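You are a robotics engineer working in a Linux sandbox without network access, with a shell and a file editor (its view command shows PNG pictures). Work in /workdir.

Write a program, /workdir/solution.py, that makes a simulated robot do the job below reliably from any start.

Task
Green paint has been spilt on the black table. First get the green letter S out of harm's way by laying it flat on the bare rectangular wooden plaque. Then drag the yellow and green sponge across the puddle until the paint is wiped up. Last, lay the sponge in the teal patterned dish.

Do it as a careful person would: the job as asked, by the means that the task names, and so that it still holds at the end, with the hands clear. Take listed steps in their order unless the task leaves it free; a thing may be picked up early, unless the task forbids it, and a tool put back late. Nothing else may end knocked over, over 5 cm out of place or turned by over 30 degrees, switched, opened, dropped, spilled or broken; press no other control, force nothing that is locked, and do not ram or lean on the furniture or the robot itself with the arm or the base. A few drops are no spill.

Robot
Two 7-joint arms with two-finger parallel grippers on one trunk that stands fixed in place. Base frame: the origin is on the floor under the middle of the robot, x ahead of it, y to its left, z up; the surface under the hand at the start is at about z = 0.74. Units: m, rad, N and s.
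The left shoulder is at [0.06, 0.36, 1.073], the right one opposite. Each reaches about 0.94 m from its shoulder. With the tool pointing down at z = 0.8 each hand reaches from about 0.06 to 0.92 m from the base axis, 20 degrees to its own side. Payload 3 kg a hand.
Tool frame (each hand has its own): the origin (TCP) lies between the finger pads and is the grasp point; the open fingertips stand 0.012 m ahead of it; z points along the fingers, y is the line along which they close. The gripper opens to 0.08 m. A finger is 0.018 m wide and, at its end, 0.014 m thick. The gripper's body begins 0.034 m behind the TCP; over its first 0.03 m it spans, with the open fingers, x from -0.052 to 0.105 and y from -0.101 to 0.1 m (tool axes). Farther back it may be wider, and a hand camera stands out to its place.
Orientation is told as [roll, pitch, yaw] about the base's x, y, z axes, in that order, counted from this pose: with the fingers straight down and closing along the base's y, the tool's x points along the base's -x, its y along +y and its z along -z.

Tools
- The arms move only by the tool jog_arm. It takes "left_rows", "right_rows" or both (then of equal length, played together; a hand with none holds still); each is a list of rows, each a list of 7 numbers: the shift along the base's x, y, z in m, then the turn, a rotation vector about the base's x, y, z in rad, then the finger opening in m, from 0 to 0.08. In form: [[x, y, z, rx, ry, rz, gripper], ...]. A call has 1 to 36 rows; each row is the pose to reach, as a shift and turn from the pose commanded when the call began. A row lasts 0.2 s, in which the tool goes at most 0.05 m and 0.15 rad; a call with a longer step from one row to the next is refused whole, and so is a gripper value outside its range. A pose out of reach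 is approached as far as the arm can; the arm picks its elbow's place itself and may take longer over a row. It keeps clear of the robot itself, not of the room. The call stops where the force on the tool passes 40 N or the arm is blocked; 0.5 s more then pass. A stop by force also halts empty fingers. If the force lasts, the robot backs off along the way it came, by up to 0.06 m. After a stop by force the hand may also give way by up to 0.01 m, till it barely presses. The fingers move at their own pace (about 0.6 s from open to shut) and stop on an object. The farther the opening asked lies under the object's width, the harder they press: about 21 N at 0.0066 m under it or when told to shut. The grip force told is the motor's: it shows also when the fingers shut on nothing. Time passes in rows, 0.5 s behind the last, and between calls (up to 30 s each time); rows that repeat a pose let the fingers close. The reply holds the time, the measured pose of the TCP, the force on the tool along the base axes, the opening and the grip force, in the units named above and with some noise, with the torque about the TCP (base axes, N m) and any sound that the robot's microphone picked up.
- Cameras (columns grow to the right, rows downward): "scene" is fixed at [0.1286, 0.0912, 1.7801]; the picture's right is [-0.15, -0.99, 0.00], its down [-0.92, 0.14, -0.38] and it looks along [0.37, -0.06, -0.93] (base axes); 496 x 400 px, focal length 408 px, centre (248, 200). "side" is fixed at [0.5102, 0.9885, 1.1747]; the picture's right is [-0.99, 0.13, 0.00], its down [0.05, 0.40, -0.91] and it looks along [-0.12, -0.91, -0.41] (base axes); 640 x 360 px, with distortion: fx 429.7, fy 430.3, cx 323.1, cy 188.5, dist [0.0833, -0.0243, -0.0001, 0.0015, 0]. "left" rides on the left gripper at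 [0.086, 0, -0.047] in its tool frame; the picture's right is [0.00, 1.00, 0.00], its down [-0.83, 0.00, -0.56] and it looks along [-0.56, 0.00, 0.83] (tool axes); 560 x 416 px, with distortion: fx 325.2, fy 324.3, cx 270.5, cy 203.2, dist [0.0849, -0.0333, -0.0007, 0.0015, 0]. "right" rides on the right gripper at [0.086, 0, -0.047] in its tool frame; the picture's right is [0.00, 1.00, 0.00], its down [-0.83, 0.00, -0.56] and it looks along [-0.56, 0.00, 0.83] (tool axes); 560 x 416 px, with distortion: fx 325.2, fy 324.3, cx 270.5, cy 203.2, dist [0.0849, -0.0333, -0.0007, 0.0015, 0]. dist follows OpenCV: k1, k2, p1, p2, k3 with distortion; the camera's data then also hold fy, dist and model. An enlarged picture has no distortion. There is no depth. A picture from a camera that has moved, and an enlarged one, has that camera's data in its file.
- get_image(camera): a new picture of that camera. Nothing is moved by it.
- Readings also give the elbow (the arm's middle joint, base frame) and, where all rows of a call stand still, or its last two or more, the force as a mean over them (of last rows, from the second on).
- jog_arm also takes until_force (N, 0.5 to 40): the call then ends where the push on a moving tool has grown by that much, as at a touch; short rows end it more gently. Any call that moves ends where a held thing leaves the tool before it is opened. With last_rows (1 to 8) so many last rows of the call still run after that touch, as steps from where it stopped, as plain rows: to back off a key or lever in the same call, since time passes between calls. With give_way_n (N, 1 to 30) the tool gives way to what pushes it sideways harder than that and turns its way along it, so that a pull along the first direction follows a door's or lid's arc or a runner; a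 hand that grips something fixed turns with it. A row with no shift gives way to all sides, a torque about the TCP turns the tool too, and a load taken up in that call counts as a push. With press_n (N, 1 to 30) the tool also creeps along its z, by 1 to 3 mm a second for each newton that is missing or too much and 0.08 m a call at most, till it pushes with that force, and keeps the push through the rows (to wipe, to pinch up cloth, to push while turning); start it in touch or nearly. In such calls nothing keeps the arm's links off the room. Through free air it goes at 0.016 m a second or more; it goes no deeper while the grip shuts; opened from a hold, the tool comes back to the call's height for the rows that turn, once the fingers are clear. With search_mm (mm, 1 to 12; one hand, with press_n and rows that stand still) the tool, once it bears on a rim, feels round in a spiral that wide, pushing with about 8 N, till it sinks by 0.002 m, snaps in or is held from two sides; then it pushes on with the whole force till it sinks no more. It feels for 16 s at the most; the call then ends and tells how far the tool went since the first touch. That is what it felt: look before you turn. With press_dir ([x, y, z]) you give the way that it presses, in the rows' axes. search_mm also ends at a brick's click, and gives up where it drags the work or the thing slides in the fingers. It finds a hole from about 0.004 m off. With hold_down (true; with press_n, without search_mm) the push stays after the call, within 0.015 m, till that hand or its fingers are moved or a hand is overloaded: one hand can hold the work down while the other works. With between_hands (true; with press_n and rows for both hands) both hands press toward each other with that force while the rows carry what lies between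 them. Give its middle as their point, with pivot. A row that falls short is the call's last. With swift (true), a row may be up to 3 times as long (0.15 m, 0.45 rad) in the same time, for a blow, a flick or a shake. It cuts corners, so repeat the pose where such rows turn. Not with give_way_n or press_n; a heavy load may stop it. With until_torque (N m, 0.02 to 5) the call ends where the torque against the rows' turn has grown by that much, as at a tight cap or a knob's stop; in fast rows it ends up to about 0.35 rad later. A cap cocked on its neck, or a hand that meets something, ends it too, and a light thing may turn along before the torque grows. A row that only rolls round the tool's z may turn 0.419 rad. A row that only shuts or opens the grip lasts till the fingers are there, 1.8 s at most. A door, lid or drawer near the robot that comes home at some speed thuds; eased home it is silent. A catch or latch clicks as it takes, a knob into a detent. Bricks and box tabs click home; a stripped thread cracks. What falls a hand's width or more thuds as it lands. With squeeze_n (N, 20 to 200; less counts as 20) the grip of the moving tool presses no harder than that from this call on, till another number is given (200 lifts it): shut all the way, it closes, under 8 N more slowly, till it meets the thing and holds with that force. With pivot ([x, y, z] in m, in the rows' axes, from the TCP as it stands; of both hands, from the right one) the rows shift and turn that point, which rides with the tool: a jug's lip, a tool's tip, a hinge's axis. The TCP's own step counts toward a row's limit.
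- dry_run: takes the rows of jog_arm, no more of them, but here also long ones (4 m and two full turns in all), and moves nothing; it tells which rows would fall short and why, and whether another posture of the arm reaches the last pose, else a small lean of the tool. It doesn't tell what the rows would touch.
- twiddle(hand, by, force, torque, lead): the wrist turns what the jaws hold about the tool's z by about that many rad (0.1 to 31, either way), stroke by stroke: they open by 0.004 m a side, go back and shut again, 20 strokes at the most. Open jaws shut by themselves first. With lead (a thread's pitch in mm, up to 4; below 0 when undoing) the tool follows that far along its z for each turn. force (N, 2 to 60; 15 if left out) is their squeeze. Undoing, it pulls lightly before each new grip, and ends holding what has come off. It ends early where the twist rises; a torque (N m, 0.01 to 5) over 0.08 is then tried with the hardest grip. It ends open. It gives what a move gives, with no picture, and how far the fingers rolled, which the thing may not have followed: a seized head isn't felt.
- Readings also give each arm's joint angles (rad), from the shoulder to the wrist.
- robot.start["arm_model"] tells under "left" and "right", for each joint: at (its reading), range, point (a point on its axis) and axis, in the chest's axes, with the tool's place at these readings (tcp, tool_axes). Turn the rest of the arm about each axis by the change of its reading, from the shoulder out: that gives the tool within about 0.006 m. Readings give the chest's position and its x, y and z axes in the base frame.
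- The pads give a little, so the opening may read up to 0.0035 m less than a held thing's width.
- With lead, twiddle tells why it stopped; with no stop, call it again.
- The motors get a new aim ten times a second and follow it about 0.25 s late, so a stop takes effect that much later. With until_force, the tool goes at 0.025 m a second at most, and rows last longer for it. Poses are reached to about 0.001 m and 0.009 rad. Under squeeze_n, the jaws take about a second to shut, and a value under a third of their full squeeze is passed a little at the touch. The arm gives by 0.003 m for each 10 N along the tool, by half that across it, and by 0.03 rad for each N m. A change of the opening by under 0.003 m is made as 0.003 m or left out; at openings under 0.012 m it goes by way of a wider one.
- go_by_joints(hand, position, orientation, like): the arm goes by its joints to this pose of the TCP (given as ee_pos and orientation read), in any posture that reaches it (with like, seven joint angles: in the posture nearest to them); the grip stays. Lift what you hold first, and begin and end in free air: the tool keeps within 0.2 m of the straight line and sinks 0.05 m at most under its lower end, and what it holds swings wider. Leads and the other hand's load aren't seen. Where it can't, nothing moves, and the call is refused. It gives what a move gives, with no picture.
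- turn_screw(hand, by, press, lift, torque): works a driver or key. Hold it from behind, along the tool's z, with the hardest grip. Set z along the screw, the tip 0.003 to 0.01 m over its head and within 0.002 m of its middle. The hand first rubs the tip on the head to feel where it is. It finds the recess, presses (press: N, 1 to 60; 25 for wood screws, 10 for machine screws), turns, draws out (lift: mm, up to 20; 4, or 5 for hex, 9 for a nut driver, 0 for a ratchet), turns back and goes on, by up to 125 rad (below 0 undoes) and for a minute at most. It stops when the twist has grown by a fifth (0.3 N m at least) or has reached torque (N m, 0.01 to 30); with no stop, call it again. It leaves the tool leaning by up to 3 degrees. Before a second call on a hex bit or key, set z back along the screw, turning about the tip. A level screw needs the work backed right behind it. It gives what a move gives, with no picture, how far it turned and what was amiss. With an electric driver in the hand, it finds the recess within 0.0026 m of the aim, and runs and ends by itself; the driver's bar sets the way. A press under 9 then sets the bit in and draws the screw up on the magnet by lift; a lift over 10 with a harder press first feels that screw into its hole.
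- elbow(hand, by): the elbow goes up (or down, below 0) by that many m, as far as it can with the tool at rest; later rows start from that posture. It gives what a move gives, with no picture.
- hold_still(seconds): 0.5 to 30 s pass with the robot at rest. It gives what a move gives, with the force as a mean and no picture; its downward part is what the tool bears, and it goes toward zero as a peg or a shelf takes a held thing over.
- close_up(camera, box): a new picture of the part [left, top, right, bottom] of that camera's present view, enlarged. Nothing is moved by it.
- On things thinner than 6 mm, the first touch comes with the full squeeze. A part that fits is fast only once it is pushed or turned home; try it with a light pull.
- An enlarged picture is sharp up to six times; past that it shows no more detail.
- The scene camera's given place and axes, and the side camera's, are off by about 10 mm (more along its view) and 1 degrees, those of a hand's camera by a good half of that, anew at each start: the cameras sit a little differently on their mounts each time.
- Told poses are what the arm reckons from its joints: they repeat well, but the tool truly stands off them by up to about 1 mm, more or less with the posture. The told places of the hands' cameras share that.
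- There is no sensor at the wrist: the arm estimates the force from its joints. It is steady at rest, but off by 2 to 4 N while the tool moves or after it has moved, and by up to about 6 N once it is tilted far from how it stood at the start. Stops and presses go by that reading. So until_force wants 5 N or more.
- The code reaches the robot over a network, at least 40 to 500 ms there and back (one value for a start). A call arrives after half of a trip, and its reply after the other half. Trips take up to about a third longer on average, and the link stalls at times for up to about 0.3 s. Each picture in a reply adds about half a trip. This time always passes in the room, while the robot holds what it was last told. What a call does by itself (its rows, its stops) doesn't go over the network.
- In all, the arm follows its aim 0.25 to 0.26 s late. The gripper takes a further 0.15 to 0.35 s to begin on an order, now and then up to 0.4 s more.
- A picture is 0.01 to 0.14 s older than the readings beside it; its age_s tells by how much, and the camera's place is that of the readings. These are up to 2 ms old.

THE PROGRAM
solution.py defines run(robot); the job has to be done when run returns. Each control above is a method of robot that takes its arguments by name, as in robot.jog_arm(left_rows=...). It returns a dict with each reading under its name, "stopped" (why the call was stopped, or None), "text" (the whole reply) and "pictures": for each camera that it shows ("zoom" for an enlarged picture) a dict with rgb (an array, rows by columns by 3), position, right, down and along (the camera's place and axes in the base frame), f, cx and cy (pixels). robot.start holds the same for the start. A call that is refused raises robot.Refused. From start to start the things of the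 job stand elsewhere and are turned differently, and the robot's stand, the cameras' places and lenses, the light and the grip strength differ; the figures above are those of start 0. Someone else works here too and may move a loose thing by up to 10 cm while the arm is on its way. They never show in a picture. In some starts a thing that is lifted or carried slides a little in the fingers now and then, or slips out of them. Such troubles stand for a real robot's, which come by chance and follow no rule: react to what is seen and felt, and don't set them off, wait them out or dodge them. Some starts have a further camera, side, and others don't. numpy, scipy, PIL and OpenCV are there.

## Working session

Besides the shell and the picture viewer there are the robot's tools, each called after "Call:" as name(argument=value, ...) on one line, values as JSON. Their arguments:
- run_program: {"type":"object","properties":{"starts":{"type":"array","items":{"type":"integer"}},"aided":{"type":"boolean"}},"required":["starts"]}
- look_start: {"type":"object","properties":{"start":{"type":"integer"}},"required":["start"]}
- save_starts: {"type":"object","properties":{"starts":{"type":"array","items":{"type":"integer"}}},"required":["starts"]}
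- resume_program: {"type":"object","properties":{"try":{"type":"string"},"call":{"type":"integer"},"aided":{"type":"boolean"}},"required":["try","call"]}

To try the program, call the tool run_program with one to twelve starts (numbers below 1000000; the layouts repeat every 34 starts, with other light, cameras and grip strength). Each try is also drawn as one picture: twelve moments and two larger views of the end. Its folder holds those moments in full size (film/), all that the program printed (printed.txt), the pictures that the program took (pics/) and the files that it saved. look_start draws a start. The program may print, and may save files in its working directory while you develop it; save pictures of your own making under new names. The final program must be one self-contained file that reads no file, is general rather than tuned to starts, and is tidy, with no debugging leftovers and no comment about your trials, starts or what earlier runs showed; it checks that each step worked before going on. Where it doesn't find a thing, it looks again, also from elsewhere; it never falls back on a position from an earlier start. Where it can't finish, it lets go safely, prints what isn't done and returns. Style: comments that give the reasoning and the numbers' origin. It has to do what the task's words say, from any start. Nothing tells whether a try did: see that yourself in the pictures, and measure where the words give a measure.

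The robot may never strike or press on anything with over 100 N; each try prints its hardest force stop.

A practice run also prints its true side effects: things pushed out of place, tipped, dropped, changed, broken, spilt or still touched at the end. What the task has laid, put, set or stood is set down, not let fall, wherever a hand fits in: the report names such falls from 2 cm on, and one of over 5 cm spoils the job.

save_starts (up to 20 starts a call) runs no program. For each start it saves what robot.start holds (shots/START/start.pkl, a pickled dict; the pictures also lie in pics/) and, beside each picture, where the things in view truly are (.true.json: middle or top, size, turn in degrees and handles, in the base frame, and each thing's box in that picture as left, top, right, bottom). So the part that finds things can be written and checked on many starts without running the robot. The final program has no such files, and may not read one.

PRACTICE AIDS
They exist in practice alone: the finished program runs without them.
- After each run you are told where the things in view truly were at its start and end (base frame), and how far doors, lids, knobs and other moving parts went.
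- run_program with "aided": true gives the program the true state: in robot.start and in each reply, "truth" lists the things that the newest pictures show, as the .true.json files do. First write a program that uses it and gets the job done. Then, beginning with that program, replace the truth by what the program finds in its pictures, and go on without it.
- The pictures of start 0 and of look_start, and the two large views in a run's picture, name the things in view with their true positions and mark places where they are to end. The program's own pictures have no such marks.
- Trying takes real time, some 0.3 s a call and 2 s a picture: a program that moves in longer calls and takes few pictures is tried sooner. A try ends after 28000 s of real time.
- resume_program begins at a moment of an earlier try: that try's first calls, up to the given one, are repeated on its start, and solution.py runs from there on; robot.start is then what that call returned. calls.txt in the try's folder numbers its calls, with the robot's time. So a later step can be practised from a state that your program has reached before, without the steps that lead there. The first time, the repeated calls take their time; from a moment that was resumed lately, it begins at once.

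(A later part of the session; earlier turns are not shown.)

```bash
cd /workdir; cat dev/hook.py; cat dev/brief.py; ls runs/018_start74; cat runs/018_start74/printed.txt; grep -n "" runs/018_start74/dev_log.txt | sed -n 1,140p | cut -c1-200
```

```text
# ---- development hook: detailed log into a file
import time as _time
_log = open("dev_log.txt", "w")
def _p(*a):
    print(*a, file=_log, flush=True)
def _fmt(x):
    if isinstance(x, Pose):
        return "P(%.4f %.4f %.4f y%.1f t%.1f)" % (*x.place, np.degrees(x.yaw), np.degrees(x.tilt))
    if isinstance(x, Fit):
        return "Fit(%s s%.2f e%.2f)" % (_fmt(x.pose), x.support, x.extent)
    if isinstance(x, Thing): return x.name
    if isinstance(x, Hand): return x.side
    if isinstance(x, np.ndarray): return str(np.round(x * 1.0, 4)) if x.size < 7 else "arr%s" % (x.shape,)
    if isinstance(x, (tuple, list)): return "[" + ", ".join(map(_fmt, x)) + "]" if len(x) < 5 else "list%d" % len(x)
    if isinstance(x, (float, np.floating)): return "%.4f" % x
    if isinstance(x, (View, Job)): return "."
    return str(x)
def _trace(cls, name):
    f = cls.__dict__[name]
    static = isinstance(f, staticmethod)
    f = f.__func__ if static else f
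    def g(*a, **k):
        try:
            r = f(*a, **k)
        except Setback as e:
            _p("  ", name, *map(_fmt, a), "RAISED", e); raise
        _p("  ", name, *map(_fmt, a), "->", _fmt(r)); return r
    setattr(cls, name, staticmethod(g) if static else g)
for _n in ("measure", "pick", "roomiest", "touch_down", "release", "plan_stroke", "paint_left", "find_puddle", "lay", "can_pick", "draw_letter_near"):
    _trace(Job, _n)
_trace(Hand, "feel")
_fit = fit
def fit(thing, pose, views, free=False, reaches=(0.012, 0.007, 0.004, 0.002)):
    r = _fit(thing, pose, views, free, reaches)
    if reaches == (0.006, 0.003, 0.002): _p("   still?", thing.name, _fmt(r), "shift %.4f" % np.linalg.norm(r.pose.place - pose.place))
    return r
class _Spy:
    def __init__(s, r):
        s.r = r; s.start = r.start if "arm_model" in r.start else dict(r.start, arm_model={"left": {"point": [[.06, .36, 0]]}, "right": {"point": [[.06, -.36, 0]]}}); s.Refused = r.Refused; s.n = 0; s.T = {}
    def jog_arm(s, **k):
        s.n += 1; r = s.r.jog_arm(**k); h = "left" if "left_rows" in k else "right"
        _p(s.n, "t%.1f" % r["t"], h, len(k[h + "_rows"]), {a: b for a, b in k.items() if "rows" not in a} or "", r[h + "_ee_pos"], r[h + "_orientation"],
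           "F", r[h + "_wrist_force"], r[h + "_gripper_width"], r[h + "_gripper_force"], (r["stopped"] or "")[:90])
        return r
    def get_image(s, **k):
        s.n += 1; r = s.r.get_image(**k); _p(s.n, "picture", k["camera"])
        for t in r.get("truth", []):
            if "centre" in t and t["name"] in ("daisy letter", "bare plaque", "sponge", "patterned dish"):
                v = (t["centre"], t.get("yaw"), t.get("tilt"))
                if s.T.get(t["name"]) != v: _p("      TRUTH", t["name"], *v)
                s.T[t["name"]] = v
        return r
_run = run
def run(robot):
    import pickle
    jobs = []
    init = Job.__init__
    def init2(self, r): init(self, r); jobs.append(self)
    Job.__init__ = init2
    try:
        _run(_Spy(robot))
    finally:
        j = jobs[0]
        pickle.dump(dict(obstacles=j.obstacles, left=j.left.mount, right=j.right.mount, puddle=j.puddle, crumbs=j.crumbs), open("state.pkl", "wb"))
        _p("mounts", np.round(j.left.mount * 1000, 1), np.round(j.right.mount * 1000, 1), "cpu", _time.process_time())
import sys,re
for run in sys.argv[1:]:
    print('==',run)
    for l in open('/workdir/runs/%s/dev_log.txt'%run):
        if re.search(r"SABOTAGE|measure|RAISED|still\?|can_pick.*False|blocked",l) or (re.search('TRUTH (daisy|sponge)',l) and '-t' in sys.argv): 
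            if re.search(r'^   (pick|lay|release) ',l) and 'RAISED' not in l: continue
            print(re.sub(r'\[[^\]]*\] -> ','',l.rstrip().replace(' . ',' '))[:150])
calls.txt
dev_log.txt
film
film.png
pics
printed.txt
solution.py
state.pkl
the left hand fell short of its goal: out of reach
the left hand fell short of its goal: out of reach
the left hand fell short of its goal: out of reach
the left hand fell short of its goal: out of reach
the left hand fell short of its goal: out of reach
the left hand fell short of its goal: out of reach
the left hand fell short of its goal: out of reach
the left hand fell short of its goal: out of reach
the left hand fell short of its goal: out of reach
the left hand fell short of its goal: out of reach
Not done: the paint is not all wiped up
1:1 t3.2 left 13  [0.45, 0.6005, 1.0498] [-0.002, 0.002, -0.001] F [-0.3, -1.3, 0.3] 0.08 0.1 
2:2 t6.5 right 13  [0.4498, -0.6004, 1.0503] [0.002, 0.002, -0.002] F [1.0, -0.2, 1.2] 0.08 0.1 
3:3 picture scene
4:      TRUTH daisy letter [0.738, -0.026, 0.758] -90.0 0
5:      TRUTH bare plaque [0.519, 0.319, 0.749] 29.0 0
6:      TRUTH sponge [0.489, -0.134, 0.756] None None
7:      TRUTH patterned dish [0.548, -0.353, 0.75] 78.0 0
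8:4 t11.4 left 18  [0.5501, -0.0001, 1.0699] [0.002, 0.003, 0.983] F [0.8, -0.8, 0.9] 0.08 0.1 
9:5 picture left
10:6 t15.7 left 17  [0.5505, 0.0003, 1.0703] [0.0, 0.003, -0.222] F [-0.4, -1.4, 0.2] 0.08 0.1 
11:7 picture left
12:8 t20.0 left 17  [0.5506, 0.0003, 1.0701] [-0.002, 0.005, -1.419] F [-1.1, -1.4, 0.5] 0.08 0.0 
13:9 picture left
14:10 t24.3 left 17  [0.5502, -0.0001, 1.0703] [-0.002, 0.002, -2.622] F [-0.3, -0.1, 0.3] 0.08 0.0 
15:11 picture left
16:12 t28.6 left 17  [0.5502, 0.0, 1.07] [-0.002, 0.005, 2.461] F [0.3, -0.9, 0.2] 0.08 0.0 
17:13 picture left
18:14 t37.4 left 36  [0.6413, -0.0125, 1.0146] [-0.002, -0.004, -0.873] F [-1.0, 0.1, 1.7] 0.08 0.1 
19:15 t40.0 left 10  [0.6652, -0.0155, 0.9997] [0.002, 0.003, -0.119] F [-1.3, -0.7, 0.6] 0.08 0.1 
20:16 picture left
21:17 t43.8 left 13  [0.7081, 0.0101, 0.9507] [-0.002, -0.002, -1.028] F [-0.8, -0.5, 0.3] 0.08 0.0 
22:18 picture left
23:19 t47.8 left 14  [0.7356, -0.007, 0.8996] [-0.005, -0.002, -1.918] F [-0.4, -1.0, -1.3] 0.08 0.1 
24:20 picture left
25:   measure . left letter S [ 0.7363 -0.0235  0.74  ] -> Fit(P(0.7380 -0.0253 0.7400 y1.4 t0.0) s0.80 e2.30)
26:21 t54.4 left 26  [0.4498, 0.6001, 1.0497] [-0.005, 0.0, -0.003] F [0.2, 0.2, 0.6] 0.08 0.0 
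27:22 t55.7 right 3  [0.4498, -0.6002, 1.0504] [0.002, 0.002, -0.002] F [-0.6, -2.2, 1.0] 0.08 0.2 
28:23 picture scene
29:24 t60.3 left 18  [0.55, -0.0004, 1.0692] [0.002, 0.0, 0.981] F [1.1, 0.0, 1.6] 0.08 0.1 
30:25 picture left
31:26 t64.6 left 17  [0.5499, -0.0, 1.0701] [0.0, 0.0, -0.22] F [-0.6, -0.8, 1.3] 0.08 0.0 
32:27 picture left
33:28 t68.9 left 17  [0.5496, -0.0002, 1.0699] [0.004, 0.0, -1.421] F [-0.6, -1.0, 0.7] 0.08 0.0 
34:29 picture left
35:30 t73.2 left 17  [0.5498, 0.0002, 1.07] [0.002, 0.006, -2.614] F [0.0, -1.7, 1.2] 0.08 0.1 
36:31 picture left
37:32 t77.5 left 17  [0.55, 0.0002, 1.07] [-0.002, -0.002, 2.466] F [-1.6, 0.1, 0.5] 0.08 0.0 
38:33 picture left
39:34 t85.9 left 36  [0.4768, 0.2294, 1.0033] [0.0, 0.001, -0.9] F [-0.8, -2.3, 2.2] 0.08 0.1 
40:35 t89.2 left 13  [0.4528, 0.3083, 0.9802] [0.0, 0.002, 0.098] F [-0.4, -2.4, 1.0] 0.08 0.0 
41:36 picture left
42:37 t94.0 left 19  [0.5089, 0.3518, 0.9304] [-0.005, 0.003, -1.29] F [0.2, -1.0, 2.6] 0.08 0.1 
43:38 picture left
44:   measure . left plaque [0.513  0.3142 0.74  ] -> Fit(P(0.5189 0.3191 0.7400 y30.6 t0.0) s0.99 e1.99)
45:39 t97.7 left 12  [0.6728, 0.0117, 1.0595] [-0.004, 0.002, -0.515] F [-0.5, 0.8, 0.5] 0.08 0.1 
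46:40 picture left
47:41 t99.4 left 4  [0.6452, 0.0848, 1.0594] [0.0, -0.002, -0.517] F [1.4, -0.7, 0.9] 0.08 0.1 
48:42 picture left
49:43 t101.3 left 5  [0.596, -0.0022, 1.0598] [0.0, 0.0, -0.518] F [0.5, 0.0, 1.2] 0.08 0.0 
50:44 picture left
51:   can_pick . left letter S -> True
52:   roomiest . left [P(0.7350 -0.0254 0.7620 y-102.6 t0.0), P(0.7350 -0.0254 0.7620 y77.4 t0.0)] [0.0005, 0.0027] -> P(0.7350 -0.0254 0.7620 y-102.6 t0.0)
53:45 t109.2 left 20  [0.7353, -0.0254, 0.8218] [-0.003, -0.002, -1.792] F [-1.3, 0.0, 0.9] 0.0356 0.1 
54:46 picture left
55:   still? letter S Fit(P(0.7367 -0.0256 0.7400 y1.4 t0.0) s0.71 e0.51) shift 0.0013
56:47 t110.5 left 1  [0.7351, -0.0252, 0.7945] [-0.003, -0.002, -1.792] F [-0.9, 0.1, 1.7] 0.0356 0.1 
57:48 picture left
58:   still? letter S Fit(P(0.7363 -0.0253 0.7400 y1.1 t0.0) s0.77 e0.36) shift 0.0017
59:49 t113.8 left 12 {'until_force': 8} [0.7351, -0.0251, 0.762] [-0.003, -0.002, -1.792] F [0.5, -0.6, 1.7] 0.0355 0.1 
60:   feel left P(0.7350 -0.0254 0.7620 y-102.6 t0.0) 8 -> 0.0003
61:50 t115.5 left 3  [0.7351, -0.0251, 0.7617] [-0.003, -0.002, -1.792] F [-0.5, -0.5, 1.4] 0.0283 40.3 
62:51 t117.1 left 5  [0.7349, -0.0249, 0.8254] [-0.003, -0.002, -1.792] F [-0.5, -0.4, -2.1] 0.0283 40.1 
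63:   pick . left letter S -> None
64:   roomiest . left [P(0.5163 0.3176 0.7800 y-73.4 t0.0), P(0.5215 0.3207 0.7800 y106.6 t0.0)] [0.0002, 0.0014] -> P(0.5163 0.3176 0.7800 y-73.4 t0.0)
65:52 t122.2 left 22  [0.5183, 0.3194, 0.8254] [0.0, -0.002, -1.281] F [-1.2, -2.4, -0.9] 0.0273 40.3 
66:53 picture left
67:      TRUTH daisy letter [0.52, 0.322, 0.821] -56.0 0
68:   still? plaque Fit(P(0.5176 0.3189 0.7400 y30.6 t0.0) s0.97 e0.25) shift 0.0013
69:54 t123.9 left 4  [0.5166, 0.3183, 0.8248] [0.0, 0.0, -1.281] F [-1.4, -0.5, -0.8] 0.0273 39.7 
70:55 t127.9 left 19 {'until_force': 6} [0.5161, 0.3178, 0.7802] [0.0, 0.0, -1.281] F [-1.6, -0.7, -2.1] 0.0273 40.2 stopped in row 17 (left hand): the force on the tool changed by as much as was aske
71:   feel left P(0.5163 0.3176 0.7680 y-73.4 t0.0) -> 0.0122
72:   touch_down . left P(0.5163 0.3176 0.7800 y-73.4 t0.0) -> None
73:56 t128.7 left 1  [0.5162, 0.3178, 0.7803] [0.0, 0.0, -1.281] F [-1.7, -0.5, -2.2] 0.0273 39.6 
74:57 t130.6 left 3  [0.5162, 0.3178, 0.7803] [0.0, 0.0, -1.281] F [-1.9, -0.5, -0.1] 0.0333 0.0 
75:58 t132.4 left 6  [0.516, 0.3177, 0.8196] [0.0, 0.0, -1.281] F [-0.1, -0.1, -0.7] 0.0333 0.1 
76:59 t134.3 left 3  [0.5161, 0.3177, 0.8195] [0.0, 0.0, -1.281] F [0.0, -0.4, -0.7] 0.0797 0.0 
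77:   release left -> None
78:   lay . left plaque -> None
79:60 t135.3 left 2  [0.5159, 0.3175, 0.839] [-0.002, 0.0, -1.279] F [-0.9, -0.6, -0.5] 0.0797 0.0 
80:61 t136.6 left 3  [0.516, 0.3174, 0.8391] [0.0, 0.0, -1.281] F [-1.0, -0.7, -0.4] 0.0797 0.0 
81:62 t141.6 left 22  [0.4585, 0.3124, 0.9798] [0.0, -0.002, 0.112] F [-0.4, -1.6, 0.5] 0.0797 0.0 
82:63 picture left
83:      TRUTH daisy letter [0.518, 0.321, 0.776] -56.0 0
84:64 t146.5 left 19  [0.5136, 0.3512, 0.9301] [-0.005, 0.001, -1.291] F [-0.4, -0.9, 2.2] 0.0797 0.0 
85:65 picture left
86:   measure . left letter S [0.5187 0.3193 0.7582] -> Fit(P(0.5180 0.3203 0.7580 y35.1 t0.0) s0.91 e1.70)
87:66 t152.1 left 19  [0.4583, 0.3126, 0.9794] [-0.002, -0.001, 0.112] F [0.3, -1.8, 0.3] 0.0797 0.1 
88:67 picture left
89:68 t156.8 left 19  [0.509, 0.3517, 0.9302] [-0.005, 0.0, -1.293] F [0.1, -1.2, 1.5] 0.0797 0.1 
90:69 picture left
91:   measure . left plaque [0.5189 0.3191 0.74  ] -> Fit(P(0.5190 0.3190 0.7400 y30.6 t0.0) s0.98 e0.68)
92:70 t161.6 left 18  [0.4497, 0.6004, 1.0498] [-0.005, 0.0, 0.002] F [-0.1, -3.0, 0.6] 0.0797 0.1 
93:71 t162.9 left 3  [0.4498, 0.6002, 1.0498] [-0.004, 0.0, 0.0] F [-0.1, -3.1, 0.6] 0.0797 0.2 
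94:72 t164.1 right 3  [0.4497, -0.6001, 1.0501] [0.002, 0.002, -0.002] F [-0.6, -2.0, -0.1] 0.08 0.0 
95:73 picture scene
96:74 t168.6 left 18  [0.5496, -0.0002, 1.0692] [0.003, -0.002, 0.98] F [-0.4, -0.4, 0.0] 0.0797 0.1 
97:75 picture left
98:76 t172.9 left 17  [0.55, 0.0, 1.0702] [-0.002, 0.003, -0.218] F [-0.7, -0.7, -0.5] 0.0797 0.1 
99:77 picture left
100:78 t177.2 left 17  [0.5502, 0.0002, 1.0698] [0.0, -0.002, -1.421] F [0.1, -0.7, -0.2] 0.0797 0.0 
101:79 picture left
102:80 t181.5 left 17  [0.55, 0.0002, 1.0698] [0.0, -0.002, -2.621] F [0.0, -0.3, 0.4] 0.0797 0.1 
103:81 picture left
104:82 t185.8 left 17  [0.5499, -0.0, 1.0695] [-0.001, 0.002, 2.466] F [0.2, -1.3, 0.6] 0.0797 0.1 
105:83 picture left
106:84 t194.1 left 36  [0.5082, -0.0191, 1.0242] [-0.002, 0.0, -0.862] F [0.7, 0.9, -0.1] 0.0797 0.2 
107:85 t197.1 left 12  [0.4943, -0.0251, 1.0096] [-0.002, 0.002, 0.061] F [0.5, -0.1, 1.6] 0.0797 0.0 
108:86 picture left
109:87 t200.4 left 12  [0.5151, 0.0317, 1.0098] [-0.003, 0.004, -0.74] F [0.3, -3.0, 1.9] 0.0797 0.0 
110:88 picture left
111:89 t203.7 left 12  [0.569, 0.0571, 1.0095] [0.002, 0.0, -1.541] F [-0.3, -0.6, 0.9] 0.0797 0.1 
112:90 picture left
113:91 t207.2 left 13  [0.5104, 0.0254, 1.0594] [0.002, 0.0, -0.637] F [0.8, -0.7, 0.0] 0.0797 0.0 
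114:92 picture left
115:93 t209.1 left 4  [0.4913, 0.1013, 1.0598] [0.002, 0.0, -0.637] F [-0.4, 0.6, 1.1] 0.0797 0.0 
116:94 picture left
117:95 t210.9 left 5  [0.4317, 0.0214, 1.0598] [0.002, 0.0, -0.637] F [0.6, -0.6, 0.5] 0.0797 0.1 
118:96 picture left
119:97 t217.6 left 17  [0.4499, 0.6002, 1.0495] [0.0, -0.003, -0.002] F [-0.3, -0.1, 0.9] 0.0797 0.2 
120:   find_puddle . -> None
121:98 t219.0 left 3  [0.45, 0.5999, 1.0495] [0.0, -0.003, -0.002] F [-0.4, 0.0, 0.9] 0.0797 0.1 
122:99 t220.2 right 3  [0.4499, -0.6001, 1.05] [0.002, 0.002, -0.002] F [0.8, -0.9, 0.1] 0.08 0.1 
123:100 picture scene
124:101 t224.9 right 18  [0.5492, 0.0003, 1.0694] [0.0, -0.002, -0.984] F [0.9, -1.3, -0.2] 0.08 0.0 
125:102 picture right
126:103 t229.2 right 17  [0.55, -0.0001, 1.0698] [0.005, 0.001, 0.215] F [0.1, -1.4, 0.2] 0.08 0.1 
127:104 picture right
128:105 t233.5 right 17  [0.5496, 0.0001, 1.0698] [0.004, -0.004, 1.415] F [-0.8, -2.1, -0.1] 0.08 0.0 
129:106 picture right
130:107 t237.8 right 17  [0.5497, 0.0002, 1.0699] [0.002, -0.002, 2.616] F [0.9, -0.2, 0.1] 0.08 0.1 
131:108 picture right
132:109 t242.1 right 17  [0.5495, -0.0, 1.07] [0.0, 0.004, -2.468] F [-1.6, -2.2, 0.0] 0.08 0.1 
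133:110 picture right
134:111 t250.7 right 36  [0.4568, -0.2082, 1.1051] [-0.002, -0.002, 0.885] F [-0.7, -2.8, 0.9] 0.08 0.1 
135:112 t254.5 right 16  [0.417, -0.297, 1.1205] [-0.002, -0.002, -0.379] F [0.0, -1.4, 0.7] 0.08 0.0 
136:113 picture right
137:114 t258.1 right 13  [0.4465, -0.4076, 1.0702] [0.005, 0.002, 0.511] F [0.3, -1.1, 0.8] 0.08 0.1 
138:115 picture right
139:116 t261.7 right 13  [0.5317, -0.4385, 1.0203] [0.0, -0.003, 1.403] F [0.0, -0.6, 0.6] 0.08 0.1 
140:117 picture right
```

```bash
cd /workdir; grep -n "" runs/018_start74/dev_log.txt | sed -n 140,260p | cut -c1-230; echo; grep -n -B6 -A3 "RAISED" runs/018_start80/dev_log.txt | head -50 | cut -c1-230
```

```text
140:117 picture right
141:   measure . right dish [ 0.5459 -0.3482  0.74  ] -> Fit(P(0.5490 -0.3533 0.7400 y77.8 t0.0) s0.93 e2.78)
142:118 t266.8 right 19  [0.5779, -0.3533, 1.17] [-0.003, 0.002, 0.012] F [-0.6, -0.1, 0.6] 0.08 0.1 
143:119 picture right
144:120 t268.5 right 4  [0.5183, -0.3033, 1.1706] [-0.003, 0.0, 0.014] F [-0.4, -1.1, 1.1] 0.08 0.1 
145:121 picture right
146:122 t270.4 right 5  [0.5194, -0.4039, 1.1698] [-0.002, 0.002, 0.012] F [0.3, -1.1, 0.5] 0.08 0.2 
147:123 picture right
148:124 t273.8 left 3  [0.4495, 0.6, 1.0496] [0.0, -0.003, -0.002] F [0.4, -1.5, 0.5] 0.0797 0.1 
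149:125 t276.2 right 9  [0.4492, -0.6004, 1.0497] [0.003, 0.003, 0.0] F [0.5, -1.0, 0.3] 0.08 0.1 
150:126 picture scene
151:127 t281.0 right 18  [0.549, 0.0002, 1.0697] [0.005, 0.0, -0.981] F [0.3, -2.4, 0.4] 0.08 0.1 
152:128 picture right
153:129 t285.3 right 17  [0.5495, -0.0003, 1.0698] [0.0, 0.002, 0.217] F [-1.5, 0.7, 0.1] 0.08 0.1 
154:130 picture right
155:131 t289.6 right 17  [0.5496, -0.0, 1.0703] [-0.002, 0.004, 1.419] F [0.1, -1.2, 0.1] 0.08 0.1 
156:132 picture right
157:133 t293.9 right 17  [0.5495, 0.0004, 1.0698] [0.002, 0.002, 2.619] F [0.9, -1.8, -0.8] 0.08 0.0 
158:134 picture right
159:135 t298.2 right 17  [0.5493, 0.0004, 1.0698] [0.004, 0.005, -2.462] F [1.1, -1.6, 0.5] 0.08 0.0 
160:136 picture right
161:137 t306.8 right 36  [0.4501, -0.1276, 0.9951] [-0.002, -0.001, 0.869] F [0.5, -0.7, 0.7] 0.08 0.1 
162:138 t309.0 right 8  [0.4305, -0.1532, 0.9803] [0.003, 0.0, 0.277] F [0.4, -1.2, -0.8] 0.08 0.1 
163:139 picture right
164:140 t314.0 right 19  [0.4934, -0.1678, 0.9296] [0.002, 0.004, 1.677] F [-0.4, -1.1, 0.1] 0.08 0.0 
165:141 picture right
166:   measure . right sponge [ 0.4893 -0.1358  0.74  ] -> Fit(P(0.4908 -0.1336 0.7400 y171.7 t0.0) s0.96 e1.93)
167:   roomiest . right [P(0.4908 -0.1336 0.7660 y171.7 t0.0), P(0.4908 -0.1336 0.7660 y-8.3 t0.0)] [0.0017, 0.0014] -> P(0.4908 -0.1336 0.7660 y-8.3 t0.0)
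168:142 t321.0 right 27  [0.4903, -0.1332, 0.8259] [0.0, 0.002, -0.149] F [0.8, -0.3, 0.3] 0.076 0.1 
169:143 picture right
170:   still? sponge Fit(P(0.4911 -0.1350 0.7400 y171.6 t0.0) s0.63 e0.63) shift 0.0015
171:144 t322.1 right 1  [0.4907, -0.1339, 0.7987] [0.0, 0.0, -0.147] F [-0.2, -1.3, 0.2] 0.076 0.1 
172:145 picture right
173:   still? sponge Fit(P(0.4920 -0.1338 0.7400 y171.6 t0.0) s0.47 e0.46) shift 0.0012
174:146 t325.4 right 12 {'until_force': 8} [0.4901, -0.1336, 0.7661] [0.0, 0.0, -0.149] F [0.6, -1.3, -0.4] 0.076 0.0 
175:   feel right P(0.4908 -0.1336 0.7660 y-8.3 t0.0) 8 -> 0.0007
176:147 t327.2 right 3  [0.49, -0.1335, 0.7665] [0.0, 0.0, -0.149] F [0.4, -1.6, 1.7] 0.0398 7.5 
177:148 t328.5 right 3  [0.4897, -0.1336, 0.7998] [0.0, 0.0, -0.147] F [-0.6, -0.7, 1.0] 0.0396 6.7 
178:   pick . right sponge -> None
179:   plan_stroke . arr(2527, 3) -> [P(0.4838 0.0246 0.7660 y60.0 t0.0), P(0.6519 -0.0724 0.7660 y60.0 t0.0), arr(2527,)]
180:149 t332.4 right 16  [0.4829, 0.0242, 0.8001] [0.0, 0.004, 1.044] F [-0.9, -2.4, 0.7] 0.0396 6.5 
181:150 t336.0 right 16 {'until_force': 6} [0.4839, 0.0253, 0.7656] [0.0, 0.002, 1.042] F [-0.6, -1.0, 3.8] 0.0398 6.9 stopped in row 15 (right hand): the force on the tool changed by as much as was asked; the
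182:   feel right P(0.4838 0.0246 0.7540 y60.0 t0.0) -> 0.0116
183:   touch_down . right P(0.4838 0.0246 0.7660 y60.0 t0.0) -> None
184:151 t343.3 right 33 {'press_n': 6} [0.6507, -0.0717, 0.7623] [0.005, 0.0, 1.056] F [-1.9, 0.9, 4.7] 0.0399 7.6 
185:152 t349.1 right 26 {'press_n': 6} [0.5208, 0.0023, 0.7623] [-0.009, -0.007, 1.04] F [2.9, -1.7, 5.6] 0.0398 7.5 
186:153 t350.4 right 3  [0.5187, 0.0028, 0.7973] [-0.005, -0.005, 1.042] F [0.4, -1.5, 1.0] 0.0396 6.7 
187:   plan_stroke . arr(653, 3) -> [P(0.4997 0.0116 0.7660 y90.0 t0.0), P(0.6537 0.0116 0.7660 y90.0 t0.0), arr(653,)]
188:154 t352.7 right 8  [0.5002, 0.0122, 0.8005] [0.0, 0.003, 1.567] F [-0.3, -1.7, 0.5] 0.0396 6.4 
189:155 t356.4 right 16 {'until_force': 6} [0.5006, 0.0125, 0.7652] [0.0, 0.001, 1.573] F [-1.2, -1.6, 3.6] 0.0398 7.4 stopped in row 15 (right hand): the force on the tool changed by as much as was asked; the
190:   feel right P(0.4997 0.0116 0.7540 y90.0 t0.0) -> 0.0113
191:   touch_down . right P(0.4997 0.0116 0.7660 y90.0 t0.0) -> None
192:156 t362.3 right 26 {'press_n': 6} [0.6522, 0.0121, 0.7622] [0.004, 0.002, 1.569] F [-2.2, -0.5, 5.6] 0.0399 7.8 
193:157 t366.8 right 19 {'press_n': 6} [0.5429, 0.0107, 0.7618] [-0.01, -0.002, 1.574] F [2.3, -2.2, 6.5] 0.0399 7.1 
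194:158 t368.0 right 3  [0.5403, 0.0109, 0.7969] [-0.004, 0.0, 1.574] F [0.1, -2.4, -0.3] 0.0396 6.7 
195:   plan_stroke . arr(193, 3) -> [P(0.5375 -0.1137 0.7660 y150.0 t0.0), P(0.5855 -0.0306 0.7660 y150.0 t0.0), arr(193,)]
196:159 t372.2 right 14  [0.5376, -0.1137, 0.8004] [0.003, 0.0, 2.611] F [-0.8, -1.4, 0.9] 0.0396 6.8 
197:160 t376.0 right 16 {'until_force': 6} [0.5383, -0.1128, 0.7645] [0.002, 0.0, 2.611] F [-0.9, -1.2, 3.7] 0.0398 7.7 stopped in row 15 (right hand): the force on the tool changed by as much as was asked; the
198:   feel right P(0.5375 -0.1137 0.7540 y150.0 t0.0) -> 0.0106
199:   touch_down . right P(0.5375 -0.1137 0.7660 y150.0 t0.0) -> None
200:161 t379.8 right 16 {'press_n': 6} [0.5853, -0.0321, 0.7618] [0.005, 0.0, 2.618] F [-1.3, -3.7, 6.1] 0.0399 7.4 
201:162 t382.5 right 10 {'press_n': 6} [0.5585, -0.077, 0.762] [-0.012, 0.005, 2.62] F [1.2, 2.4, 5.3] 0.0398 7.9 
202:163 t384.5 right 3  [0.5574, -0.0788, 0.7972] [-0.007, 0.004, 2.62] F [-0.8, -0.8, -0.2] 0.0396 7.1 
203:164 t387.4 right 11  [0.5539, -0.2676, 0.8098] [-0.007, 0.004, 2.62] F [0.1, -0.1, -0.7] 0.0396 7.1 
204:165 t392.2 left 18  [0.4924, -0.0126, 1.0107] [0.0, -0.002, 0.056] F [-1.0, -1.9, 0.7] 0.0797 0.0 
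205:   paint_left . RAISED the left hand fell short of its goal: out of reach
206:166 t393.0 right 1  [0.5541, -0.2675, 0.8096] [-0.007, 0.004, 2.62] F [0.1, -1.0, -0.4] 0.0396 6.2 
207:167 t394.7 right 5  [0.5541, -0.2675, 0.8096] [-0.007, 0.004, 2.62] F [0.1, -1.0, -0.5] 0.0396 6.4 
208:168 t396.5 left 3  [0.492, -0.0152, 1.0105] [0.002, -0.002, 0.056] F [-0.8, -0.8, 1.4] 0.0797 0.1 
209:   paint_left . RAISED the left hand fell short of its goal: out of reach
210:169 t397.4 right 1  [0.5541, -0.2675, 0.8096] [-0.007, 0.004, 2.62] F [0.1, -0.9, -0.4] 0.0396 6.8 
211:170 t399.0 right 5  [0.5541, -0.2674, 0.8096] [-0.007, 0.004, 2.62] F [0.1, -1.0, -0.5] 0.0396 7.4 
212:171 t400.1 left 3  [0.4919, -0.0153, 1.0105] [0.002, -0.002, 0.056] F [-0.7, -0.8, 1.1] 0.0797 0.0 
213:   paint_left . RAISED the left hand fell short of its goal: out of reach
214:172 t400.9 right 1  [0.5541, -0.2674, 0.8096] [-0.007, 0.004, 2.62] F [0.1, -0.9, -0.4] 0.0396 6.8 
215:173 t402.6 right 5  [0.5541, -0.2675, 0.8096] [-0.007, 0.004, 2.62] F [0.0, -1.0, -0.4] 0.0396 6.7 
216:174 t403.6 left 3  [0.4919, -0.0153, 1.0105] [0.002, -0.002, 0.056] F [-0.8, -0.9, 1.1] 0.0797 0.2 
217:   paint_left . RAISED the left hand fell short of its goal: out of reach
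218:175 t404.5 right 1  [0.5541, -0.2675, 0.8096] [-0.007, 0.004, 2.62] F [0.0, -1.0, -0.4] 0.0396 6.7 
219:176 t406.1 right 5  [0.5541, -0.2674, 0.8096] [-0.007, 0.004, 2.62] F [0.0, -1.0, -0.4] 0.0396 6.9 
220:177 t407.1 left 3  [0.4919, -0.0153, 1.0105] [0.002, -0.002, 0.056] F [-0.9, -0.8, 1.0] 0.0797 0.0 
221:   paint_left . RAISED the left hand fell short of its goal: out of reach
222:178 t408.0 right 1  [0.5541, -0.2674, 0.8096] [-0.007, 0.004, 2.62] F [0.1, -1.0, -0.4] 0.0396 7.3 
223:179 t409.7 right 5  [0.5541, -0.2675, 0.8096] [-0.007, 0.004, 2.62] F [0.1, -1.0, -0.4] 0.0396 6.6 
224:180 t410.7 left 3  [0.4919, -0.0153, 1.0105] [0.002, -0.002, 0.056] F [-0.9, -0.8, 1.1] 0.0797 0.1 
225:   paint_left . RAISED the left hand fell short of its goal: out of reach
226:181 t411.6 right 1  [0.5541, -0.2675, 0.8096] [-0.007, 0.004, 2.62] F [0.1, -1.0, -0.4] 0.0396 6.1 
227:182 t413.2 right 5  [0.5541, -0.2674, 0.8096] [-0.007, 0.004, 2.62] F [0.1, -1.0, -0.4] 0.0396 6.4 
228:183 t414.3 left 3  [0.4919, -0.0153, 1.0105] [0.002, -0.002, 0.056] F [-0.9, -0.9, 1.1] 0.0797 0.1 
229:   paint_left . RAISED the left hand fell short of its goal: out of reach
230:184 t415.1 right 1  [0.5541, -0.2674, 0.8096] [-0.007, 0.004, 2.62] F [0.1, -1.0, -0.4] 0.0396 6.4 
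231:185 t416.8 right 5  [0.5541, -0.2675, 0.8096] [-0.007, 0.004, 2.62] F [0.1, -1.0, -0.4] 0.0396 6.4 
232:186 t417.9 left 3  [0.4919, -0.0153, 1.0105] [0.002, -0.002, 0.056] F [-0.9, -0.8, 1.1] 0.0797 0.1 
233:   paint_left . RAISED the left hand fell short of its goal: out of reach
234:187 t418.7 right 1  [0.5541, -0.2675, 0.8096] [-0.007, 0.004, 2.62] F [0.1, -1.0, -0.5] 0.0396 6.9 
235:188 t420.4 right 5  [0.5541, -0.2674, 0.8096] [-0.007, 0.004, 2.62] F [0.1, -1.0, -0.5] 0.0396 6.3 
236:189 t421.4 left 3  [0.4919, -0.0153, 1.0104] [0.002, -0.002, 0.056] F [-1.0, -0.7, 1.2] 0.0797 0.0 
237:   paint_left . RAISED the left hand fell short of its goal: out of reach
238:190 t422.3 right 1  [0.5541, -0.2674, 0.8096] [-0.007, 0.004, 2.62] F [0.1, -0.9, -0.4] 0.0396 7.1 
239:191 t424.0 right 5  [0.5541, -0.2674, 0.8096] [-0.007, 0.004, 2.62] F [0.0, -0.9, -0.5] 0.0396 6.3 
240:192 t425.0 left 3  [0.4919, -0.0153, 1.0104] [0.002, -0.002, 0.056] F [-1.0, -0.8, 1.0] 0.0797 0.0 
241:   paint_left . RAISED the left hand fell short of its goal: out of reach
242:193 t425.9 right 1  [0.5541, -0.2674, 0.8096] [-0.007, 0.004, 2.62] F [0.1, -1.0, -0.4] 0.0396 6.3 
243:   roomiest . right list182 list182 -> P(0.5490 -0.3533 0.7710 y77.8 t0.0)
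244:194 t429.8 right 16  [0.5407, -0.3927, 0.7999] [0.001, -0.003, 1.363] F [0.3, 0.6, 0.0] 0.0396 7.0 
245:195 picture right
246:      TRUTH sponge [0.54, -0.394, 0.787] None None
247:   still? dish Fit(P(0.5481 -0.3517 0.7400 y77.4 t0.0) s0.84 e0.26) shift 0.0019
248:196 t431.4 right 4  [0.5494, -0.3531, 0.8] [0.002, -0.002, 1.356] F [1.2, -2.1, 0.5] 0.0396 6.2 
249:197 t434.7 right 14 {'until_force': 6} [0.55, -0.3533, 0.7699] [0.002, -0.004, 1.356] F [-1.0, -1.1, 3.7] 0.0398 7.4 stopped in row 13 (right hand): the force on the tool changed by as much as was asked; the
250:   feel right P(0.5490 -0.3533 0.7590 y77.8 t0.0) -> 0.0109
251:   touch_down . right P(0.5490 -0.3533 0.7710 y77.8 t0.0) -> None
252:198 t435.6 right 1  [0.5488, -0.3532, 0.7723] [0.002, -0.004, 1.356] F [0.5, -1.2, 1.5] 0.0396 7.0 
253:199 t437.2 right 3  [0.5489, -0.3532, 0.772] [0.002, -0.004, 1.356] F [-0.3, -1.0, 0.1] 0.0677 0.0 
254:200 t439.1 right 6  [0.549, -0.3531, 0.8115] [0.002, -0.004, 1.356] F [-0.6, -1.2, -0.5] 0.0677 0.1 
255:201 t440.7 right 3  [0.5492, -0.3527, 0.8118] [0.002, -0.004, 1.356] F [-0.5, -1.5, -0.5] 0.0797 0.0 
256:   release right -> None
257:   lay . right dish -> None
258:202 t441.8 right 2  [0.5489, -0.3528, 0.8404] [0.002, -0.004, 1.356] F [0.2, 0.2, 1.0] 0.0797 0.1 
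259:203 t443.1 right 3  [0.549, -0.3527, 0.8403] [0.002, -0.004, 1.356] F [0.1, 0.2, 1.2] 0.0797 0.0 
260:204 t448.5 right 24  [0.4246, -0.3295, 1.1005] [0.0, 0.003, -0.183] F [-0.9, -1.4, 0.0] 0.0797 0.0 

60-   feel left P(0.6856 -0.0262 0.7620 y-104.0 t0.0) 8 -> 0.0002
61-50 t123.1 left 3  [0.6857, -0.026, 0.7621] [0.0, 0.0, -1.813] F [-0.6, 2.4, -0.9] 0.0281 31.9 
62-51 t124.9 left 5  [0.6855, -0.0261, 0.8246] [-0.002, 0.0, -1.813] F [-0.4, 2.0, -4.8] 0.0281 32.2 
63-   pick . left letter S -> None
64-   roomiest . left [P(0.4678 0.3359 0.7800 y-21.1 t0.0), P(0.4685 0.3418 0.7800 y158.9 t0.0)] [0.0002, 0.0013] -> P(0.4678 0.3359 0.7800 y-21.1 t0.0)
65-52 t126.8 left 23  [0.6426, 0.0457, 0.8249] [0.006, -0.002, -1.526] F [-0.4, 0.1, -1.2] 0.0 21.9 stopped in row 6 (left hand): the held thing left the tool; the commanded pose is now the 
66:   lay . left plaque RAISED the letter S slipped out of the fingers
67-53 t127.9 left 2  [0.6426, 0.0456, 0.8402] [0.006, -0.002, -1.526] F [-2.5, 1.4, -0.5] 0.0 22.3 
68-54 t130.1 left 3  [0.6425, 0.0455, 0.8402] [0.006, -0.002, -1.528] F [-2.5, 1.4, -0.5] 0.0799 0.2 
69-55 t134.7 left 19  [0.6313, -0.0049, 0.9803] [0.002, 0.002, -0.349] F [-0.4, 1.4, -0.6] 0.0799 0.1 
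--
240-   touch_down . right P(0.4402 -0.0763 0.7660 y105.0 t0.0) -> None
241-190 t465.8 right 21 {'press_n': 6} [0.5588, -0.0443, 0.7622] [0.005, -0.002, 1.831] F [-2.1, -1.9, 5.4] 0.0393 7.6 
242-191 t469.4 right 14 {'press_n': 6} [0.482, -0.0651, 0.7611] [-0.011, -0.002, 1.834] F [4.3, -1.7, 6.2] 0.0396 8.2 
243-192 t470.8 right 3  [0.4795, -0.0662, 0.7966] [-0.003, 0.0, 1.836] F [-2.1, -1.5, 0.4] 0.0393 6.6 
244-193 t474.0 right 12  [0.5009, -0.2692, 0.8002] [-0.007, 0.006, 1.829] F [-0.9, -0.8, -0.1] 0.0389 6.8 
245-194 t478.1 left 18  [0.4436, -0.0123, 1.0106] [0.0, -0.002, 0.016] F [-0.5, 3.0, 0.3] 0.0799 0.1 
246:   paint_left . RAISED the left hand fell short of its goal: out of reach
247-195 t479.2 right 1  [0.5008, -0.2686, 0.8003] [-0.007, 0.007, 1.829] F [-0.3, -1.4, 0.8] 0.0389 6.4 
248-196 t480.7 right 4  [0.5008, -0.2686, 0.8003] [-0.007, 0.007, 1.829] F [-0.3, -1.4, 0.8] 0.0389 6.6 
249-197 t481.9 left 3  [0.4434, -0.0118, 1.0105] [0.0, -0.002, 0.016] F [-1.3, 3.6, -0.4] 0.0799 0.1 
250:   paint_left . RAISED the left hand fell short of its goal: out of reach
251-198 t482.9 right 1  [0.5008, -0.2686, 0.8003] [-0.007, 0.007, 1.829] F [-0.3, -1.5, 0.9] 0.0389 6.6 
252-199 t484.5 right 4  [0.5008, -0.2686, 0.8003] [-0.007, 0.007, 1.829] F [-0.3, -1.5, 0.8] 0.0389 7.1 
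253-200 t485.6 left 3  [0.4434, -0.0118, 1.0105] [0.0, -0.002, 0.016] F [-1.5, 3.7, -0.4] 0.0799 0.0 
254:   paint_left . RAISED the left hand fell short of its goal: out of reach
255-201 t486.6 right 1  [0.5008, -0.2686, 0.8003] [-0.007, 0.007, 1.829] F [-0.3, -1.4, 0.9] 0.0389 6.5 
256-202 t488.2 right 4  [0.5008, -0.2686, 0.8003] [-0.007, 0.007, 1.829] F [-0.3, -1.5, 0.9] 0.0389 6.4 
257-203 t489.4 left 3  [0.4434, -0.0118, 1.0105] [0.0, -0.002, 0.016] F [-1.4, 3.8, -0.4] 0.0799 0.2 
258:   paint_left . RAISED the left hand fell short of its goal: out of reach
259-204 t490.4 right 1  [0.5008, -0.2686, 0.8003] [-0.007, 0.007, 1.829] F [-0.3, -1.5, 0.9] 0.0389 6.3 
260-205 t491.9 right 4  [0.5008, -0.2686, 0.8003] [-0.007, 0.007, 1.829] F [-0.4, -1.5, 0.9] 0.0389 6.9 
261-206 t493.1 left 3  [0.4434, -0.0118, 1.0105] [0.0, -0.002, 0.016] F [-1.4, 3.8, -0.4] 0.0799 0.0 
262:   paint_left . RAISED the left hand fell short of its goal: out of reach
263-207 t494.1 right 1  [0.5008, -0.2686, 0.8003] [-0.007, 0.007, 1.829] F [-0.4, -1.5, 0.9] 0.0389 6.8 
264-208 t495.8 right 4  [0.5008, -0.2686, 0.8003] [-0.007, 0.007, 1.829] F [-0.4, -1.5, 0.9] 0.0389 7.3 
265-209 t497.0 left 3  [0.4434, -0.0118, 1.0105] [0.0, -0.002, 0.016] F [-1.4, 3.7, -0.3] 0.0799 0.1 
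266:   paint_left . RAISED the left hand fell short of its goal: out of reach
267-210 t498.0 right 1  [0.5008, -0.2686, 0.8003] [-0.007, 0.007, 1.829] F [-0.4, -1.5, 0.8] 0.0389 7.0 
268-211 t499.5 right 4  [0.5008, -0.2686, 0.8003] [-0.007, 0.007, 1.829] F [-0.3, -1.5, 0.8] 0.0389 7.0 
269-212 t500.7 left 3  [0.4434, -0.0118, 1.0105] [0.0, -0.002, 0.016] F [-1.4, 3.7, -0.4] 0.0799 0.0 
270:   paint_left . RAISED the left hand fell short of its goal: out of reach
271-213 t501.7 right 1  [0.5008, -0.2686, 0.8003] [-0.007, 0.007, 1.829] F [-0.4, -1.5, 0.9] 0.0389 6.6 
272-214 t503.2 right 4  [0.5008, -0.2686, 0.8003] [-0.007, 0.007, 1.829] F [-0.4, -1.5, 0.8] 0.0389 6.5 
273-215 t504.4 left 3  [0.4434, -0.0118, 1.0105] [0.0, -0.002, 0.016] F [-1.4, 3.7, -0.3] 0.0799 0.1 
274:   paint_left . RAISED the left hand fell short of its goal: out of reach
275-216 t505.4 right 1  [0.5008, -0.2686, 0.8003] [-0.007, 0.007, 1.829] F [-0.4, -1.5, 0.9] 0.0389 6.6 
276-217 t507.0 right 4  [0.5008, -0.2686, 0.8003] [-0.007, 0.007, 1.829] F [-0.4, -1.4, 0.9] 0.0389 6.6 
277-218 t508.2 left 3  [0.4434, -0.0118, 1.0105] [0.0, -0.002, 0.016] F [-1.3, 3.7, -0.4] 0.0799 0.0 
278:   paint_left . RAISED the left hand fell short of its goal: out of reach
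```

```bash
cd /workdir; grep -n "^16[4-8]\|^ *16[4-8]" runs/018_start74/calls.txt | cut -c1-400; ls runs/018_start74/film; grep -c "fell short" runs/*/printed.txt | grep -v ":0"
```

```text
164:164 387.4 s jog_arm
165:165 392.2 s jog_arm
166:166 393.0 s jog_arm
167:167 394.7 s jog_arm
168:168 396.5 s jog_arm
00_0s.png
01_24s.png
02_56s.png
03_86s.png
04_115s.png
05_146s.png
06_186s.png
07_220s.png
08_276s.png
09_332s.png
10_413s.png
11_494s.png
runs/010_start0/printed.txt:5
runs/011_start1/printed.txt:1
runs/011_start5/printed.txt:4
runs/012_start2/printed.txt:3
runs/012_start29/printed.txt:9
runs/014_start57/printed.txt:10
runs/016_start57/printed.txt:9
runs/018_start74/printed.txt:10
runs/018_start80/printed.txt:10
```

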